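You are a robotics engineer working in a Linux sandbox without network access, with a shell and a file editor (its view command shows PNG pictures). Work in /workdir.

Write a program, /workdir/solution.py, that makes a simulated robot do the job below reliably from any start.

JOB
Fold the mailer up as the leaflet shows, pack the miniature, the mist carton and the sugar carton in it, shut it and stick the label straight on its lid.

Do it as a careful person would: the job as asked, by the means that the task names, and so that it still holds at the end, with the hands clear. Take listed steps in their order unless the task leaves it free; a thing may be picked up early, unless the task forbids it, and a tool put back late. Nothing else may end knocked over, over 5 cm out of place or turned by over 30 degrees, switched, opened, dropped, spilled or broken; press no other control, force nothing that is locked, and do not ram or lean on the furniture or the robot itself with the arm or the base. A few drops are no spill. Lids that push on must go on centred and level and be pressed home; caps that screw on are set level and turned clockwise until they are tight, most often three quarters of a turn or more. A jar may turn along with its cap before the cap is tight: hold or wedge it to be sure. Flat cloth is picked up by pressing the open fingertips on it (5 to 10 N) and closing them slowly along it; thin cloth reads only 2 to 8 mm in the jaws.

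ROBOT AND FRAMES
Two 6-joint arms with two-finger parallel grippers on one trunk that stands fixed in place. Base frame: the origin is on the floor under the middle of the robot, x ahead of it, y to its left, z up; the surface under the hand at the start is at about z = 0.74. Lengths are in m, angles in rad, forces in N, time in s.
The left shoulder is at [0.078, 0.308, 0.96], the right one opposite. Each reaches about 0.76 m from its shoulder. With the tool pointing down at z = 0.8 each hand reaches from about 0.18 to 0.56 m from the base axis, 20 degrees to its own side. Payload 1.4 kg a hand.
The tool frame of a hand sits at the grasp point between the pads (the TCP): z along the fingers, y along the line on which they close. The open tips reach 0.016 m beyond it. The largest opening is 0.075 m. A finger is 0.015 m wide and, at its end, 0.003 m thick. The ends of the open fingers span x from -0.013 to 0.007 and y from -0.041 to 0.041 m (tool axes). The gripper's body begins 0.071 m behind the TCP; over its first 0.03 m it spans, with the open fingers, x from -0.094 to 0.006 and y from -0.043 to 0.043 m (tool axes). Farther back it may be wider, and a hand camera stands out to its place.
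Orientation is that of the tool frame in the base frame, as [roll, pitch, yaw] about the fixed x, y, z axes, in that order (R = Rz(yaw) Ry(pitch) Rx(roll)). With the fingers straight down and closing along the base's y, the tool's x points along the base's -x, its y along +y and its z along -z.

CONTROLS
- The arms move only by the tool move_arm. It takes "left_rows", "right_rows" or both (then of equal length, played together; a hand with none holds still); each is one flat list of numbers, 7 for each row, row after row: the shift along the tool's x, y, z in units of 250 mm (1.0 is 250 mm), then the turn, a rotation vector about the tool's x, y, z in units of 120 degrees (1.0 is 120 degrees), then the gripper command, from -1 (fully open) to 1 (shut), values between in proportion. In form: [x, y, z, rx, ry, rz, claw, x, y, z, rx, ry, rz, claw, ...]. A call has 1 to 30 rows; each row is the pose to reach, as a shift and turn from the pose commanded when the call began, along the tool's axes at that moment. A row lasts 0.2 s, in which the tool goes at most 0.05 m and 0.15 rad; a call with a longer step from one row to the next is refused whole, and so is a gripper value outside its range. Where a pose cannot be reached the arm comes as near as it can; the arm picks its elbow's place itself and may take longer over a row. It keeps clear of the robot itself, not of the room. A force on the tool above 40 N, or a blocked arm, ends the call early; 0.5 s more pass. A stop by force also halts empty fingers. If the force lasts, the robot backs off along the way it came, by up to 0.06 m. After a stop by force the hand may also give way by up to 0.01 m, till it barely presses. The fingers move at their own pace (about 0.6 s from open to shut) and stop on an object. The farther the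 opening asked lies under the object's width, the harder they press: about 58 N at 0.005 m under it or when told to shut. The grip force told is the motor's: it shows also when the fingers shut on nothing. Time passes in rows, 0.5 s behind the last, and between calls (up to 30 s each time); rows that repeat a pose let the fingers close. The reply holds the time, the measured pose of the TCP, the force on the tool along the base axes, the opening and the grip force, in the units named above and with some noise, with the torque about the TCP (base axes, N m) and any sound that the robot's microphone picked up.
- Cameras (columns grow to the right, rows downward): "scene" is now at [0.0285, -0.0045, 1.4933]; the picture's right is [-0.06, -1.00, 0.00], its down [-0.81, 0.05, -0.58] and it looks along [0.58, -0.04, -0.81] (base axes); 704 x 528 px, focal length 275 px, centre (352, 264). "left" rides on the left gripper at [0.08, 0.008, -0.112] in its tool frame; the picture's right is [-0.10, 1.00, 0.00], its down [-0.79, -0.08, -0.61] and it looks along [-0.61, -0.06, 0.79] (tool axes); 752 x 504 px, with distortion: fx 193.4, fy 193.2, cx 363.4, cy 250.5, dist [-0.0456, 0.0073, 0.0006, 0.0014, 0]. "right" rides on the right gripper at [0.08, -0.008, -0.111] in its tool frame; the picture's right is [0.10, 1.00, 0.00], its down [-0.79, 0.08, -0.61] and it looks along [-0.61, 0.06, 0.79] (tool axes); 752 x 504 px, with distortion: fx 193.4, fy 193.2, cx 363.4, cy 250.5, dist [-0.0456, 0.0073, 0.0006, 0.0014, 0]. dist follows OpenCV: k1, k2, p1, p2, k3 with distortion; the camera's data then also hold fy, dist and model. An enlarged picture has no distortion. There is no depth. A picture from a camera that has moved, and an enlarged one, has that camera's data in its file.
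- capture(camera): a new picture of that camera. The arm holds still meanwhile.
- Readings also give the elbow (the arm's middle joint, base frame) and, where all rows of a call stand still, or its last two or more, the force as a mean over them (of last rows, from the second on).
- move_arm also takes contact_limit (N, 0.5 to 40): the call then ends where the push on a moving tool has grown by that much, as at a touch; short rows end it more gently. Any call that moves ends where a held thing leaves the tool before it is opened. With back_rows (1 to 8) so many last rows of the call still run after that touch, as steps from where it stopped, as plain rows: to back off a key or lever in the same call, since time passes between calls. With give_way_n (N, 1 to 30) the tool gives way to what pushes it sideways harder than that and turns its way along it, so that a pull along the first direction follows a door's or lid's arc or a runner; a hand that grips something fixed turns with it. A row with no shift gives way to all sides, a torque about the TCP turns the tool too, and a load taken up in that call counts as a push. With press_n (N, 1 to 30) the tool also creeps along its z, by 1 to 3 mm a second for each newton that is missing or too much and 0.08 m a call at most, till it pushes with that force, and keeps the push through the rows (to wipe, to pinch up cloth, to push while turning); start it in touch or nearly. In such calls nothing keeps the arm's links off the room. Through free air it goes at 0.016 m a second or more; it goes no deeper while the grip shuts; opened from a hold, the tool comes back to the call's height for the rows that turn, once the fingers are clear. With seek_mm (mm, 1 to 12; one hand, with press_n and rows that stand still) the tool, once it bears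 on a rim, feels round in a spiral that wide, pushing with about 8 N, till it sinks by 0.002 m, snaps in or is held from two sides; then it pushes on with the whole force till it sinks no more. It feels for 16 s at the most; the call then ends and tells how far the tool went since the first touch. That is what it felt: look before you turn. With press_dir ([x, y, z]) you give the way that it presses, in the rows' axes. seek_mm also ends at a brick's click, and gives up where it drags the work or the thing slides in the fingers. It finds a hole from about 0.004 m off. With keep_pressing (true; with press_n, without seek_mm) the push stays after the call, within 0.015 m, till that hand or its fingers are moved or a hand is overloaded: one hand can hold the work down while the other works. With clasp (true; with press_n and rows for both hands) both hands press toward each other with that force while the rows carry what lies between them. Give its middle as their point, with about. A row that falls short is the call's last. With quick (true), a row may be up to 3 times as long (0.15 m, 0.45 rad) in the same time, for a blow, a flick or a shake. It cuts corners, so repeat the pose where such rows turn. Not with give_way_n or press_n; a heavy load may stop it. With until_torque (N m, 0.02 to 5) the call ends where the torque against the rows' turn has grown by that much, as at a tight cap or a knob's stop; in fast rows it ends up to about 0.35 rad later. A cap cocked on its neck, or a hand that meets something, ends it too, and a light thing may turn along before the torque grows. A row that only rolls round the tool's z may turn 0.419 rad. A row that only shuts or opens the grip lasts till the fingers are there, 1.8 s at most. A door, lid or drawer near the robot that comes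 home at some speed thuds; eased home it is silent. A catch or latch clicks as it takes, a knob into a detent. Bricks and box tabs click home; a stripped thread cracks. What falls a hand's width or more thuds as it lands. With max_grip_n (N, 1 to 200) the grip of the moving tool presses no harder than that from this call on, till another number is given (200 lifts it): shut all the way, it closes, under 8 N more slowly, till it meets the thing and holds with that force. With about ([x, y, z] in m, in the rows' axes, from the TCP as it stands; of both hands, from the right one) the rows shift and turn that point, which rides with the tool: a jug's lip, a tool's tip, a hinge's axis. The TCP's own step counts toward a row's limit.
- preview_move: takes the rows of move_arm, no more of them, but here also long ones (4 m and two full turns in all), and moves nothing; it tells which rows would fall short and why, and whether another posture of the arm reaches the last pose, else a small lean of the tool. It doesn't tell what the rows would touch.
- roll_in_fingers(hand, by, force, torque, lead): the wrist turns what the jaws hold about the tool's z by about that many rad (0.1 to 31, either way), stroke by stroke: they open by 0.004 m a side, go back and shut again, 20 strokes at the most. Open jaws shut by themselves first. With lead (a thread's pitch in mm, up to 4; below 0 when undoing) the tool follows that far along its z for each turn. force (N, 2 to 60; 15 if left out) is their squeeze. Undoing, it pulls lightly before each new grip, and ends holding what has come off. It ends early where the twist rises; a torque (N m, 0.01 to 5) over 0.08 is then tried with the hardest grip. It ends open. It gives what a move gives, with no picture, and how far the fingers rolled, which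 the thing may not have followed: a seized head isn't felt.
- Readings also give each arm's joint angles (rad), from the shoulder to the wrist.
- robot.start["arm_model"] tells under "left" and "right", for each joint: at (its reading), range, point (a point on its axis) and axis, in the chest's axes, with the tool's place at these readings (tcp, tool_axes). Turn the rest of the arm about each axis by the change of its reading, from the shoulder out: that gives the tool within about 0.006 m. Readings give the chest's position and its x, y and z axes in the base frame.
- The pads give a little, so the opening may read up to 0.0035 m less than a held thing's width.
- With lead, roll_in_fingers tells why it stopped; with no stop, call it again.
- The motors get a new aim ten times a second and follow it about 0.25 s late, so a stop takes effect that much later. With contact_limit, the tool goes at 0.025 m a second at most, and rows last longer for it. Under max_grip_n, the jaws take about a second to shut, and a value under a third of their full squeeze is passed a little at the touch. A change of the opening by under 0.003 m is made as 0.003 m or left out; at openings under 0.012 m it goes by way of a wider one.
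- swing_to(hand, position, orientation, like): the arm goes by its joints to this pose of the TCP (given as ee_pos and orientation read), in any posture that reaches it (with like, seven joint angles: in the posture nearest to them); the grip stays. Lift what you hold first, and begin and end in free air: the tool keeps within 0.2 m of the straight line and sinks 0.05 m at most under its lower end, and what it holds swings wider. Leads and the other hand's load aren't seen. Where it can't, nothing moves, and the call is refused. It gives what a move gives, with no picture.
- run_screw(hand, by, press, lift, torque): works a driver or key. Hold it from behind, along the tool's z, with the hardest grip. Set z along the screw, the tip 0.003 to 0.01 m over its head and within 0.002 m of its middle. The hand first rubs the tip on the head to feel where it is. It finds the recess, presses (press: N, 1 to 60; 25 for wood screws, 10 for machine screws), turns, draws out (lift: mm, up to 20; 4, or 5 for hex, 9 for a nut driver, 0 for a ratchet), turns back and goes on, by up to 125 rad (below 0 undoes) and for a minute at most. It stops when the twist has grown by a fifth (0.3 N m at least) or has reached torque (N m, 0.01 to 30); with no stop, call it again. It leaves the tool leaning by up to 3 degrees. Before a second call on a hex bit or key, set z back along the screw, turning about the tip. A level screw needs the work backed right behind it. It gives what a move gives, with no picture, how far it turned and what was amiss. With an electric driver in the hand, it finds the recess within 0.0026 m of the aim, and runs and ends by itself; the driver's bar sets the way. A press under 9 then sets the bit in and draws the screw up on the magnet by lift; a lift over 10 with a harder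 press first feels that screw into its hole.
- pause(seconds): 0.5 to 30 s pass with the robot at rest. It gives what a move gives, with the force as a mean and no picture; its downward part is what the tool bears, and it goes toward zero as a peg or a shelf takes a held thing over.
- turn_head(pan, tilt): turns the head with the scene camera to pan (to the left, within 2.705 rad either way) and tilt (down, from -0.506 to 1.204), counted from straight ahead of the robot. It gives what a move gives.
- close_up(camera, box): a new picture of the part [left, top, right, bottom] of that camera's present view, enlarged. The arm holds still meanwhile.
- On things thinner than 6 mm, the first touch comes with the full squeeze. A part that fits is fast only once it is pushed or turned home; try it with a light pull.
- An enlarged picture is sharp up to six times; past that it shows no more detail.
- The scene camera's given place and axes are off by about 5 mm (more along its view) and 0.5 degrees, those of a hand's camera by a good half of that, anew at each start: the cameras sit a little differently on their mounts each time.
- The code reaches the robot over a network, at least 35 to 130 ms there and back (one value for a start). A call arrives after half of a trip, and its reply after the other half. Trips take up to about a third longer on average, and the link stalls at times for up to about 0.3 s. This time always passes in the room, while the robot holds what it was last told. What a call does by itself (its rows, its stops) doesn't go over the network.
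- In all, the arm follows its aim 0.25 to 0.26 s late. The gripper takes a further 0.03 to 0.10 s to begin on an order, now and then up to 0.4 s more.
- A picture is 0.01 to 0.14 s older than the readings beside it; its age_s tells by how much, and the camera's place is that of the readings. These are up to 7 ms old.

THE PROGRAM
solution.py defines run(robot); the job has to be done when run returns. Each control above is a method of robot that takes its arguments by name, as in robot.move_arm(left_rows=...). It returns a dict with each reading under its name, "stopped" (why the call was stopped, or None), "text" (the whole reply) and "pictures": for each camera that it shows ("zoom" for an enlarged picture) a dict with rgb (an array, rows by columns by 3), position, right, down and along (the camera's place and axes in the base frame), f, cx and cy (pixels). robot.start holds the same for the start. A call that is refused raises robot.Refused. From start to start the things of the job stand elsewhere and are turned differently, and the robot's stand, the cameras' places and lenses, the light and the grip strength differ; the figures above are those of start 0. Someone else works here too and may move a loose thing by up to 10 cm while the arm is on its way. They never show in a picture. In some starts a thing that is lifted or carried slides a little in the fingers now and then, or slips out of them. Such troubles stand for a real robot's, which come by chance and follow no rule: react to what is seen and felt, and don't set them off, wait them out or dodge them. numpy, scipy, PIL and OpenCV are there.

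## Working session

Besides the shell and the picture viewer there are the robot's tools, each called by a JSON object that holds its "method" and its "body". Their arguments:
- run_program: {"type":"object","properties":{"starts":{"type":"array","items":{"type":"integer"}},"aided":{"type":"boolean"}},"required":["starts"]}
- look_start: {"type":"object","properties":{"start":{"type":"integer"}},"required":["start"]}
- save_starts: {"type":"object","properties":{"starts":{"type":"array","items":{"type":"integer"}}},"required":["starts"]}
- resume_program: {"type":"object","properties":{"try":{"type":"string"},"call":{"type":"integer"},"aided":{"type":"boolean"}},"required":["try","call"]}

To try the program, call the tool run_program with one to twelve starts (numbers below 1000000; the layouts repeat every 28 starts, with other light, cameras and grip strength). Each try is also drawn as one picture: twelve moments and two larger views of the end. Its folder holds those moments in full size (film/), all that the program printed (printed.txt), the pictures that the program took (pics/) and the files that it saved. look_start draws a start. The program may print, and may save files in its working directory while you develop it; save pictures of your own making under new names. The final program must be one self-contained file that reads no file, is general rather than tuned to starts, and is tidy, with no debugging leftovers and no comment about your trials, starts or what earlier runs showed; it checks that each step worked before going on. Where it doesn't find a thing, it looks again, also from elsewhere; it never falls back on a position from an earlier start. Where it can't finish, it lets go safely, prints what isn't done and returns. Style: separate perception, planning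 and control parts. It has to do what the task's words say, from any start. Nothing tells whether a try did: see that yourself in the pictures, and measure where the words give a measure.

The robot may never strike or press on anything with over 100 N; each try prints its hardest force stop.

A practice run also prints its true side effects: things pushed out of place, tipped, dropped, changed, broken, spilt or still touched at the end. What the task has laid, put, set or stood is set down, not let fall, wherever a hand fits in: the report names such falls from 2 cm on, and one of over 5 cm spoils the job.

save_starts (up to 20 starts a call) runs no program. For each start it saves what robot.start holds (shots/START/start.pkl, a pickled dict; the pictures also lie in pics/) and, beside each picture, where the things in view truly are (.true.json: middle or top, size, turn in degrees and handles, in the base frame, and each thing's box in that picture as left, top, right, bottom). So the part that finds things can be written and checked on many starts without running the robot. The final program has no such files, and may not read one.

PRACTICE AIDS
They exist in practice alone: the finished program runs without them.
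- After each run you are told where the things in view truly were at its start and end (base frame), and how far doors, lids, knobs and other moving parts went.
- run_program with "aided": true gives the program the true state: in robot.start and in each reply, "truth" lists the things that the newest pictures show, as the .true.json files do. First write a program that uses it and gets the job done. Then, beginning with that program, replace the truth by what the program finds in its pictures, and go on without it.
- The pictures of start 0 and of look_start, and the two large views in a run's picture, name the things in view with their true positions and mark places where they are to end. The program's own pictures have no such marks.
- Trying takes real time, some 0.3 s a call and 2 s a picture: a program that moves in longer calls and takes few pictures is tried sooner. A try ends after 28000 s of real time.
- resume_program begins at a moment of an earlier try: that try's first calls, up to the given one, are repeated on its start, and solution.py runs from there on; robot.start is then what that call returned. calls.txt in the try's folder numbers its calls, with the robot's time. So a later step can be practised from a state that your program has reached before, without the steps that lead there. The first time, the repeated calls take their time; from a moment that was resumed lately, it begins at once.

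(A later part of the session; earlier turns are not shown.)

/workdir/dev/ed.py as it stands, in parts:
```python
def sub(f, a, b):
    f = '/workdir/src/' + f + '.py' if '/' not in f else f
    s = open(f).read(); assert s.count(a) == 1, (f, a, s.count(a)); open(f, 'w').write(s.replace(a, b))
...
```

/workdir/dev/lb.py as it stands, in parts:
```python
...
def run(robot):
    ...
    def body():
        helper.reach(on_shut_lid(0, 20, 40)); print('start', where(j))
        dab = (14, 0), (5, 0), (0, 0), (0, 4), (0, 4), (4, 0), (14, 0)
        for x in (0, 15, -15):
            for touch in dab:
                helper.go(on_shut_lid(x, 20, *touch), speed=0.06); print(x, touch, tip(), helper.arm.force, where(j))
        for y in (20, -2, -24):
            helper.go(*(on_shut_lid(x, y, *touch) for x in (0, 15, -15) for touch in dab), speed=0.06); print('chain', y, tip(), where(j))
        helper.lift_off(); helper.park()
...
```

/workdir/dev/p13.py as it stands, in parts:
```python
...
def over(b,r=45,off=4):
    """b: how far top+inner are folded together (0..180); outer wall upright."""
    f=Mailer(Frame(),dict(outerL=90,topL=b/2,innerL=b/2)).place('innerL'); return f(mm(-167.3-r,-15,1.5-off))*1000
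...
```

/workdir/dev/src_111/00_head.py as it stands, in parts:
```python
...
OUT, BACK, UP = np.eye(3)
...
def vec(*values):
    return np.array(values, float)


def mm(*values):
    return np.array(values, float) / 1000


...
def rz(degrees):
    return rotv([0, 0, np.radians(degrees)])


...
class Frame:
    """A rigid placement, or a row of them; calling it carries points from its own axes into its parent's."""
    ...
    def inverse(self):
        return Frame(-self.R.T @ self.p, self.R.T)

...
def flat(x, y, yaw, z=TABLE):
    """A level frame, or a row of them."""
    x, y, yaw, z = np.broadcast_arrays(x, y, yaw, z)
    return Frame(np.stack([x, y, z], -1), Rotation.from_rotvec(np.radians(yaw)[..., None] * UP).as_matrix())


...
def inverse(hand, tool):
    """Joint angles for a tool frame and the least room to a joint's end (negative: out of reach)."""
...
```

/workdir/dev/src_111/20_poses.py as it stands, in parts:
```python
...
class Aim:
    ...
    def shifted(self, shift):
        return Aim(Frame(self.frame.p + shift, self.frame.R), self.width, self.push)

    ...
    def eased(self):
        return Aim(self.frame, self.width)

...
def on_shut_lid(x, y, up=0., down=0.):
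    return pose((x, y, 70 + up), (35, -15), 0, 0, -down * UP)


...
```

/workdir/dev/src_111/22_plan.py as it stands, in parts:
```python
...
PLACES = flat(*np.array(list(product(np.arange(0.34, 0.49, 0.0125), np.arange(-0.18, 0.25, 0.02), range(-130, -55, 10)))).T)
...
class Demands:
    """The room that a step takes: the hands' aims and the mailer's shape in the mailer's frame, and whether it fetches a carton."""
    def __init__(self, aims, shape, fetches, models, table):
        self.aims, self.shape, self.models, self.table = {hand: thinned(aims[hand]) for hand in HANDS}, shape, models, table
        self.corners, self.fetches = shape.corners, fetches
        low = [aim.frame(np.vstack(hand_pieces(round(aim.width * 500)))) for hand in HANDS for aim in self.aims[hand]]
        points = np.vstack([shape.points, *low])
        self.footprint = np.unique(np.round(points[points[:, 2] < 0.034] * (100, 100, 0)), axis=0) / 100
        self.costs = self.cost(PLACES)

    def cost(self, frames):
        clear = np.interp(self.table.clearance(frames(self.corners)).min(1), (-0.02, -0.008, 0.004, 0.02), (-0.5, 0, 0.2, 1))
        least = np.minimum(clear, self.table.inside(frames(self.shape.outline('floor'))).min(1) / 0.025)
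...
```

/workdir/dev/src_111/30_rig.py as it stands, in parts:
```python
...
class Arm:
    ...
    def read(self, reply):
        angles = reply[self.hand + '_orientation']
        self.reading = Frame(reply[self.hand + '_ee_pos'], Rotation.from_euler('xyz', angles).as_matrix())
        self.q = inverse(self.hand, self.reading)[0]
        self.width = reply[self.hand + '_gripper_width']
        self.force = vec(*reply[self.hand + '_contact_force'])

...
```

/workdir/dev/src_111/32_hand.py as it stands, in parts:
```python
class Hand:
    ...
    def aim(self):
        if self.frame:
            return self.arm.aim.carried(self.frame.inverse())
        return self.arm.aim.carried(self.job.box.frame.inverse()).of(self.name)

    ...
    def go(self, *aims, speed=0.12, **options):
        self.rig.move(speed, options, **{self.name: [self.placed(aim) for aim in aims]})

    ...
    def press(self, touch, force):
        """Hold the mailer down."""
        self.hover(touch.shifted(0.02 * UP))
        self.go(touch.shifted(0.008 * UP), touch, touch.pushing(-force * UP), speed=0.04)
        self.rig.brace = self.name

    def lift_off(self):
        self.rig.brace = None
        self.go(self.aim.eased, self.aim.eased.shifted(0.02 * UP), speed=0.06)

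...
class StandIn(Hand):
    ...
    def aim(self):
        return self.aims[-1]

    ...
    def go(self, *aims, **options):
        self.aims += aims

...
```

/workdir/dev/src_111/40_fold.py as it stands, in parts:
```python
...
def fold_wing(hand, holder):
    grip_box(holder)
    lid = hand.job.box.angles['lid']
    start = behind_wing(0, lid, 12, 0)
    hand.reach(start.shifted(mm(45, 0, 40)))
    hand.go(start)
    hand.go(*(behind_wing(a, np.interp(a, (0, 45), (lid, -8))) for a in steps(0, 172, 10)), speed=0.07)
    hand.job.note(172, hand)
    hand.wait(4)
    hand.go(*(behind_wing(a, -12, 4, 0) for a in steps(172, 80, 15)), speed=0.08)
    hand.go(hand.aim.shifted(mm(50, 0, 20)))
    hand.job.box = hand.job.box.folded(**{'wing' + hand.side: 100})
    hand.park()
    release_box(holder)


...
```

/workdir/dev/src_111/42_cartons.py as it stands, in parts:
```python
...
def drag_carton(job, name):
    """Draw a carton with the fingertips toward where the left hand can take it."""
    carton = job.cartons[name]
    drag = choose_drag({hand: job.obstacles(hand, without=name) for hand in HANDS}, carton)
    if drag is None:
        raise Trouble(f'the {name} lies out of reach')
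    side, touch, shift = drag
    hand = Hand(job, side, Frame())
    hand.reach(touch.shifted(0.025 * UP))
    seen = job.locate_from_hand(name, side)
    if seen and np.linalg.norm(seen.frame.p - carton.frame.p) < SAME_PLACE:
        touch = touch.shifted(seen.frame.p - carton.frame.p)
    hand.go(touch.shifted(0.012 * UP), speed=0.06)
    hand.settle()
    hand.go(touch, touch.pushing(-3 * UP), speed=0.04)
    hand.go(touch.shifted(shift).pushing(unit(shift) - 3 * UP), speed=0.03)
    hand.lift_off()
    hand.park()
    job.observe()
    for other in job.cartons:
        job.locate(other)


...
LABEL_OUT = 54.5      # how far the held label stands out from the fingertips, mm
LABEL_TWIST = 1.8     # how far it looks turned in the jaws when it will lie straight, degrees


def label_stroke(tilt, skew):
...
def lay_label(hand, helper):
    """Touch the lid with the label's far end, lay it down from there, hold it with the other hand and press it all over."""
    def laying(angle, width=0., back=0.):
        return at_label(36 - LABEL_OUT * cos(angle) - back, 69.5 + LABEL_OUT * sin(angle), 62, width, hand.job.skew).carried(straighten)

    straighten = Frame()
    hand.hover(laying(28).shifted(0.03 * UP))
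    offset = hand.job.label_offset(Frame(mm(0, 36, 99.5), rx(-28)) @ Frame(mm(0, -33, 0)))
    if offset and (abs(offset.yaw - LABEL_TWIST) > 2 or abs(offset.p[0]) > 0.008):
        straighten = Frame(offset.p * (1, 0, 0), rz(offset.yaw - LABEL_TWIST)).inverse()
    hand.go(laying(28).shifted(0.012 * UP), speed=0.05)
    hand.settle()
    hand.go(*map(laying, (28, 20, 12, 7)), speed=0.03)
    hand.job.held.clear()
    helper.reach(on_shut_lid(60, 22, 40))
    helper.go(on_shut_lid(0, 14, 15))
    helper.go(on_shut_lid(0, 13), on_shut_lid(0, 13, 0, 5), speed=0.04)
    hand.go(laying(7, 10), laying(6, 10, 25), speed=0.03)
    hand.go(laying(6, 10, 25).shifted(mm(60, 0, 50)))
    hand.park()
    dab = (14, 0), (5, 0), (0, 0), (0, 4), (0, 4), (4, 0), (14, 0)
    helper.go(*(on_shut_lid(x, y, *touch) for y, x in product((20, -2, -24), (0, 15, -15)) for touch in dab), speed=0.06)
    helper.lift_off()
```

```bash
cd /workdir
cp -r src dev/src_112 && cat > /tmp/e.py <<'E'
exec(open('dev/ed.py').read())
sub('42_cartons', '''LABEL_TWIST = 1.8     # how far it looks turned in the jaws when it will lie straight, degrees
''', '''LABEL_TWIST = 1.8     # how far it looks turned in the jaws when it will lie straight, degrees
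LABEL_DROOP = 0.0045  # how much nearer it looks in the jaws when it will lie in the middle, m
''')
sub('42_cartons', '''    """Touch the lid with the label's far end, lay it down from there, hold it with the other hand and press it all over."""''',
 '''    """Touch the lid with the label's far end, lay it down from there, and pin it with the other hand to let go."""''')
sub('42_cartons', '''    if offset and (abs(offset.yaw - LABEL_TWIST) > 2 or abs(offset.p[0]) > 0.008):
        straighten = Frame(offset.p * (1, 0, 0), rz(offset.yaw - LABEL_TWIST)).inverse()
''', '''    if offset:
        askew = abs(offset.yaw - LABEL_TWIST) > 2 or abs(offset.p[0]) > 0.008
        along = np.clip(0.55 * (offset.p[1] + LABEL_DROOP), -0.006, 0.006)
        straighten = Frame(vec(askew * offset.p[0], along, 0), rz(askew * (offset.yaw - LABEL_TWIST))).inverse()
''')
sub('42_cartons', '''    dab = (14, 0), (5, 0), (0, 0), (0, 4), (0, 4), (4, 0), (14, 0)
    helper.go(*(on_shut_lid(x, y, *touch) for y, x in product((20, -2, -24), (0, 15, -15)) for touch in dab), speed=0.06)
    helper.lift_off()
''', '''    press_label(helper, hand)


def press_label(hand, holder):
    """Press the label down all over, row by row from its far end, while the other hand keeps the mailer from creeping."""
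    holder.press(on_shut_lid(72, 0), 8)
    hand.go(hand.aim.eased, hand.aim.eased.shifted(0.02 * UP), speed=0.06)
    dab = (20, 0), (5, 0), (0, 0), (0, 4), (0, 4), (4, 0), (20, 0)
    hand.go(*(on_shut_lid(x, y, *touch) for y, x in product(range(29, -32, -10), (0, 15, -15)) for touch in dab), speed=0.06)
    holder.lift_off()
''')
sub('22_plan', '''        self.costs = self.cost(PLACES)
''', '''        self.costs = self.cost(PLACES)
        fair = self.costs < 20
        self.costs[fair] += 0.04 * np.max([self.cost(PLACES[fair] @ miss) for miss in MISSES], axis=0)
''')
sub('40_fold', 'start.shifted(mm(45, 0, 40))', 'start.shifted(mm(45, 0, 20))')
E
python3 /tmp/e.py; sed -n 1,62p src/22_plan.py; grep -n "^def flat" -A5 src/*.py; sed -n 1,45p src/60_job.py
```

```text
# ----------------------------------------------------------------------------------------------
# Planning: routes for the hands, places for the mailer and the cartons
# ----------------------------------------------------------------------------------------------

# The balls round a hand that the robot keeps off itself: middle and radius (mm), and whether they move with a finger.
HAND_BALLS = np.array([(1, 0, 6, 28, 1), (-5, 8, -34, 33, 1), (2, 20, -61, 26, 1), (-83, 13, -63, 34, 1),
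                       (-88, 49, -78, 16, 0), (-9, 26, -66, 33, 0), (91, 0, -123, 31, 0), (-46, 0, -185, 44, 0)])
HEADROOM = 0.015          # between a hand at a carton and the mailer
HANDY = vec(0.36, 0.3, TABLE)   # where the left hand takes a carton most easily
WEIGHT, DRAG = 10., 4.6   # the push of a hand that drags the mailer: down and along, N
STRAY = 0.1               # how far a dragged mailer may get off its path, as a share of the way
PLACES = flat(*np.array(list(product(np.arange(0.34, 0.49, 0.0125), np.arange(-0.18, 0.25, 0.02), range(-130, -55, 10)))).T)


def parked(model):
    return Aim(model.tool(inverse(model.hand, Frame([0.24, 0.52 * SIDE[model.hand], 1.0], DOWN))[0]), OPEN)


def body_room(model, tool, width):
    """How far a hand, as the motors read it, is from where the robot stops it before its platform and the arms' feet."""
    middles = HAND_BALLS[:, :3] / 1000 + np.outer(HAND_BALLS[:, 4], width / 2 * BACK)
    x, y, z = np.moveaxis(tool(np.vstack([middles, middles * (1, -1, 1)])), -1, 0)
    platform = np.hypot(np.maximum(x - 0.145, 0), np.maximum(np.abs(z - 0.826) - 0.025, 0))
    foot = np.hypot(x - 0.078, np.abs(y) - 0.308) - 0.042
    return (np.minimum(platform, foot) - np.tile(HAND_BALLS[:, 3], 2) / 1000).min(-1) - model.shyness


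def ease(model, aim, frames, table):
    """How much room an arm has for an aim given in these frames: 1 is plenty, 0 is none. At a pinch, a push may be weaker."""
    def off_body(told, margin=0.):
        return (body_room(model, model.foot(model.x).inverse() @ frames @ told, aim.width) - margin) / 0.022

    tool = frames @ aim.frame
    q, room = model.solve(tool)
    rooms = [room / 0.15]
    if table:
        rooms.append((table.clearance(tool(hand_hull(round(aim.width * 500)))).min(-1) - 0.006) / 0.025)
        rooms.append(table.clearance(model.wrist_motor(q, tool)[..., None, :] + 0.034 * BALL).min(-1) / 0.02)
    if aim.push.any():
        usual = flat(0.41, 0., -90.) if frames.p.ndim > 1 else frames
        q = inverse(model.hand, usual @ aim.frame)[0]
        give = levers(model.hand, q) @ usual.R @ aim.push / STIFFNESS
        told, weaker = (usual.inverse() @ forward(model.hand, q + share * give) for share in (1, 0.55))
        rooms.append(model.solve(frames @ told)[1] / 0.1)
        rooms.append(np.maximum(off_body(told, 0.0003 * np.linalg.norm(aim.push)), 0.2 * np.minimum(off_body(weaker), 1)))
    else:
        rooms.append(off_body(aim.frame))
    return np.minimum(np.min(rooms, 0), 1.)


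def thinned(aims):
    """Those of the aims that differ enough from each other."""
    kept, marks = [], np.zeros((0, 12))
    for aim in aims:
        mark = np.r_[aim.frame(0.1 * np.eye(3)).ravel(), 0.003 * aim.push]
        if np.all(np.abs(marks - mark).max(1) > 0.009):
            kept, marks = kept + [aim], np.vstack([marks, mark])
    return kept


src/00_head.py:100:def flat(x, y, yaw, z=TABLE):
src/00_head.py-101-    """A level frame, or a row of them."""
src/00_head.py-102-    x, y, yaw, z = np.broadcast_arrays(x, y, yaw, z)
src/00_head.py-103-    return Frame(np.stack([x, y, z], -1), Rotation.from_rotvec(np.radians(yaw)[..., None] * UP).as_matrix())
src/00_head.py-104-
src/00_head.py-105-


# ----------------------------------------------------------------------------------------------
# The job
# ----------------------------------------------------------------------------------------------

class Step:
    """A part of the job: its motions, the crease angles (least, usual, most) that it has to leave, and the creases it locks square."""

    def __init__(self, name, motions, folds, locks=()):
        self.name, self.motions, self.folds, self.locks = name, motions, folds, dict.fromkeys(locks, 90)
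        self.usual = {**self.locks, **{panel: usual for panel, (_, usual, _) in folds.items()}}

    def do(self, job):
        self.motions(*job.hands)
        job.box = job.box.folded(**self.usual)

    def done(self, job):
        job.observe(self.folds)
        done = job.recognised and all(least <= job.box.angles[panel] <= most for panel, (least, _, most) in self.folds.items())
        if done:
            job.box = job.box.folded(**self.locks)
        return done


class Packing(Step):
    def __init__(self, carton):
        super().__init__('packing the ' + carton, lambda left, right: [lay_in(left, CARTONS[carton], lean, 3) for lean in (0, 38)], {})
        self.carton = carton

    def do(self, job):
        cargo = take_carton(job, self.carton)
        lay_in(job.hands[0], cargo.size, cargo.lean, 3 + sum(1000 * CARTONS[other][2] for other in job.packed))
        job.laid = self.carton

    def done(self, job):
        """Glare can hide a carton's colour, so one that was laid in also counts if it is nowhere on the table."""
        if lies_in(job.observe(), job.box, self.carton) or (job.laid == self.carton and not job.seek(self.carton)):
            job.packed.append(self.carton)
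            job.cartons.pop(self.carton, None)
        job.laid = None
        job.stand_back()
        return self.carton in job.packed
```

```bash
cd /workdir && sed -n 275,371p src/60_job.py; cat dev/mc.sh
```

```text
    def stand_back(self):
        """Park the hands; the left one waits for the right if that bars its way."""
        with suppress(Trouble):
            self.hands[0].park()
        for hand in self.hands[::-1]:
            hand.park()

    def let_go(self, doubts=()):
        """Put back a carton that is in the jaws, and take both hands off the mailer, whose creases in doubt may be at any angle."""
        self.rig.brace, cargo = None, self.held.get('left')
        if cargo and self.hands[0].holds(1000 * cargo.size[1]):
            put_down(self, cargo.source.frame)
        self.held.pop('left', None)
        with suppress(Trouble):
            self.rig.move(0.06, **{name: [arm.aim.eased] for name, arm in self.rig.arms.items()})
        for hand in self.hands:
            if hand.name not in self.held:
                with suppress(Trouble):
                    hand.within(Frame()).withdraw()
        self.observe(doubts)
        self.stand_back()

    def clear_cartons(self, places, demands):
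        """Put aside the cartons that are in the way or could not be taken beside the open mailer; gives one that no hand gets at."""
        path = slide_path(self.box, places[0], self.table)
        now = np.vstack([*path(Mailer(Frame(), self.box.angles).points[::2]), places[0](demands[0].footprint)])
        later = np.vstack([now, *(place(step.footprint) for place, step in zip(places, demands))])
        open_mailer = [place(step.shape.points) for place, step in zip(places, demands) if step.fetches]
        barred = None
        for name in sorted(self.cartons, key=lambda name: np.linalg.norm(self.cartons[name].frame.p - shoulder('left'))):
            carton = self.cartons[name]
            if carton.distance(now).min() < 0.015 or not choose_grasp(self.obstacles('left', name, mailer=open_mailer), carton):
                if within_reach({hand: self.obstacles(hand, name) for hand in HANDS}, carton):
                    put_aside(self, name, (later, now), open_mailer)
                else:
                    barred = carton
        return barred

    def make_room(self, demands, reluctance):
        """Bring the mailer to a place that suits the next step, with no carton in the way. A half shut one offers no hold."""
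        if self.box.stands_open and self.box.angles['lid'] > 5 and self.box.angles['flap'] > 30:
            return
        for moves in range(12):
            places = plan_places(self.box.frame, demands, reluctance + 0.5 * moves)
            self.note('places ' + ' '.join(f'{p.p[0]*1000:.0f},{p.p[1]*1000:.0f},{p.yaw:.0f}:{d.cost(Frame([p.p],[p.R]))[0]:.1f}' for p, d in zip(places, demands)) if len(demands) == len(STEPS) and moves == 0 else None)
            stays = way_between(places[0], self.box.frame) < max(0.001, 0.004 * (moves - 5))
            try:
                barred = self.clear_cartons(places, demands)
                if stays and not barred:
                    return
                self.note(barred and f'barred {barred.frame.p}')
                (move_by_wall if self.box.stands_open else slide)(self, place_apart(demands[0], barred) if barred else places[0])
                self.stand_back()
            except Trouble as trouble:
                print(f'making room: {trouble}')
                self.let_go()
            self.observe()
            if not self.recognised:
                break
        raise Trouble('the mailer cannot be brought to its place')

    def work(self):
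        shapes = [Mailer(Frame())]
        for step in STEPS:
            shapes.append(shapes[-1].folded(**step.usual))
        demands = [Rehearsal(self, step, shape).demands for step, shape in zip(STEPS, shapes)]
        for k, step in enumerate(STEPS):
            if k < self.first: continue  # DEV
            for attempt in range(ATTEMPTS):
                self.begin(k)  # DEV
                try:
                    self.make_room(demands[k:], 0.3 if attempt else 1.)
                    step.do(self)
                    self.stand_back()
                except Trouble as trouble:
                    print(f'{step.name}: {trouble}')
                    self.let_go(step.folds)
                if step.done(self):
                    self.undone.remove(step.name)
                    break
                if not self.recognised:
                    raise Trouble(f'the mailer is out of shape at the step "{step.name}"')
            else:
                raise Trouble(f'the step "{step.name}" does not succeed')


def run(robot):
    job = Job(robot)
    try:
        job.survey()
        job.work()
    except (Trouble, robot.Refused) as trouble:
        if job.table:
            with suppress(Trouble, robot.Refused):
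                job.let_go()
        print(f'The job is not finished: {trouble}. Not done: {", ".join(job.undone)}.')
# mc.sh first last
cd /workdir; A=$1; B=$2; M=$(( (A+B)/2 ))
timeout 570 python3 dev/mc.py $A $M > /tmp/mc0.txt 2>&1 & timeout 570 python3 dev/mc.py $M $B > /tmp/mc1.txt 2>&1; wait
sh dev/mcs.sh
```

```bash
cd /workdir && cat > /tmp/e.py <<'E'
exec(open('dev/ed.py').read())
sub('42_cartons', '''    holder.lift_off()
''', '''    hand.lift_off()
    holder.lift_off()
''')
sub('22_plan', '''range(-130, -55, 10)))).T)
''', '''range(-130, -55, 10)))).T)
MISSES = [flat(0., y, yaw, 0.) for y, yaw in product((-0.004, 0.004), (-3, 3))]   # how a moved mailer may end off its place
''')
E
python3 /tmp/e.py; tail -12 src/42_cartons.py; sh dev/mk.sh dev/all.py; sh dev/mc.sh 2000 2040 | tail -30 | cut -c1-200
```

```text
    hand.park()
    press_label(helper, hand)


def press_label(hand, holder):
    """Press the label down all over, row by row from its far end, while the other hand keeps the mailer from creeping."""
    holder.press(on_shut_lid(72, 0), 8)
    hand.go(hand.aim.eased, hand.aim.eased.shifted(0.02 * UP), speed=0.06)
    dab = (20, 0), (5, 0), (0, 0), (0, 4), (0, 4), (4, 0), (20, 0)
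    hand.go(*(on_shut_lid(x, y, *touch) for y, x in product(range(29, -32, -10), (0, 15, -15)) for touch in dab), speed=0.06)
    hand.lift_off()
    holder.lift_off()
39 ok of 39
2008 ok s7 a3 d0 [ear slips in jaws]x1
```

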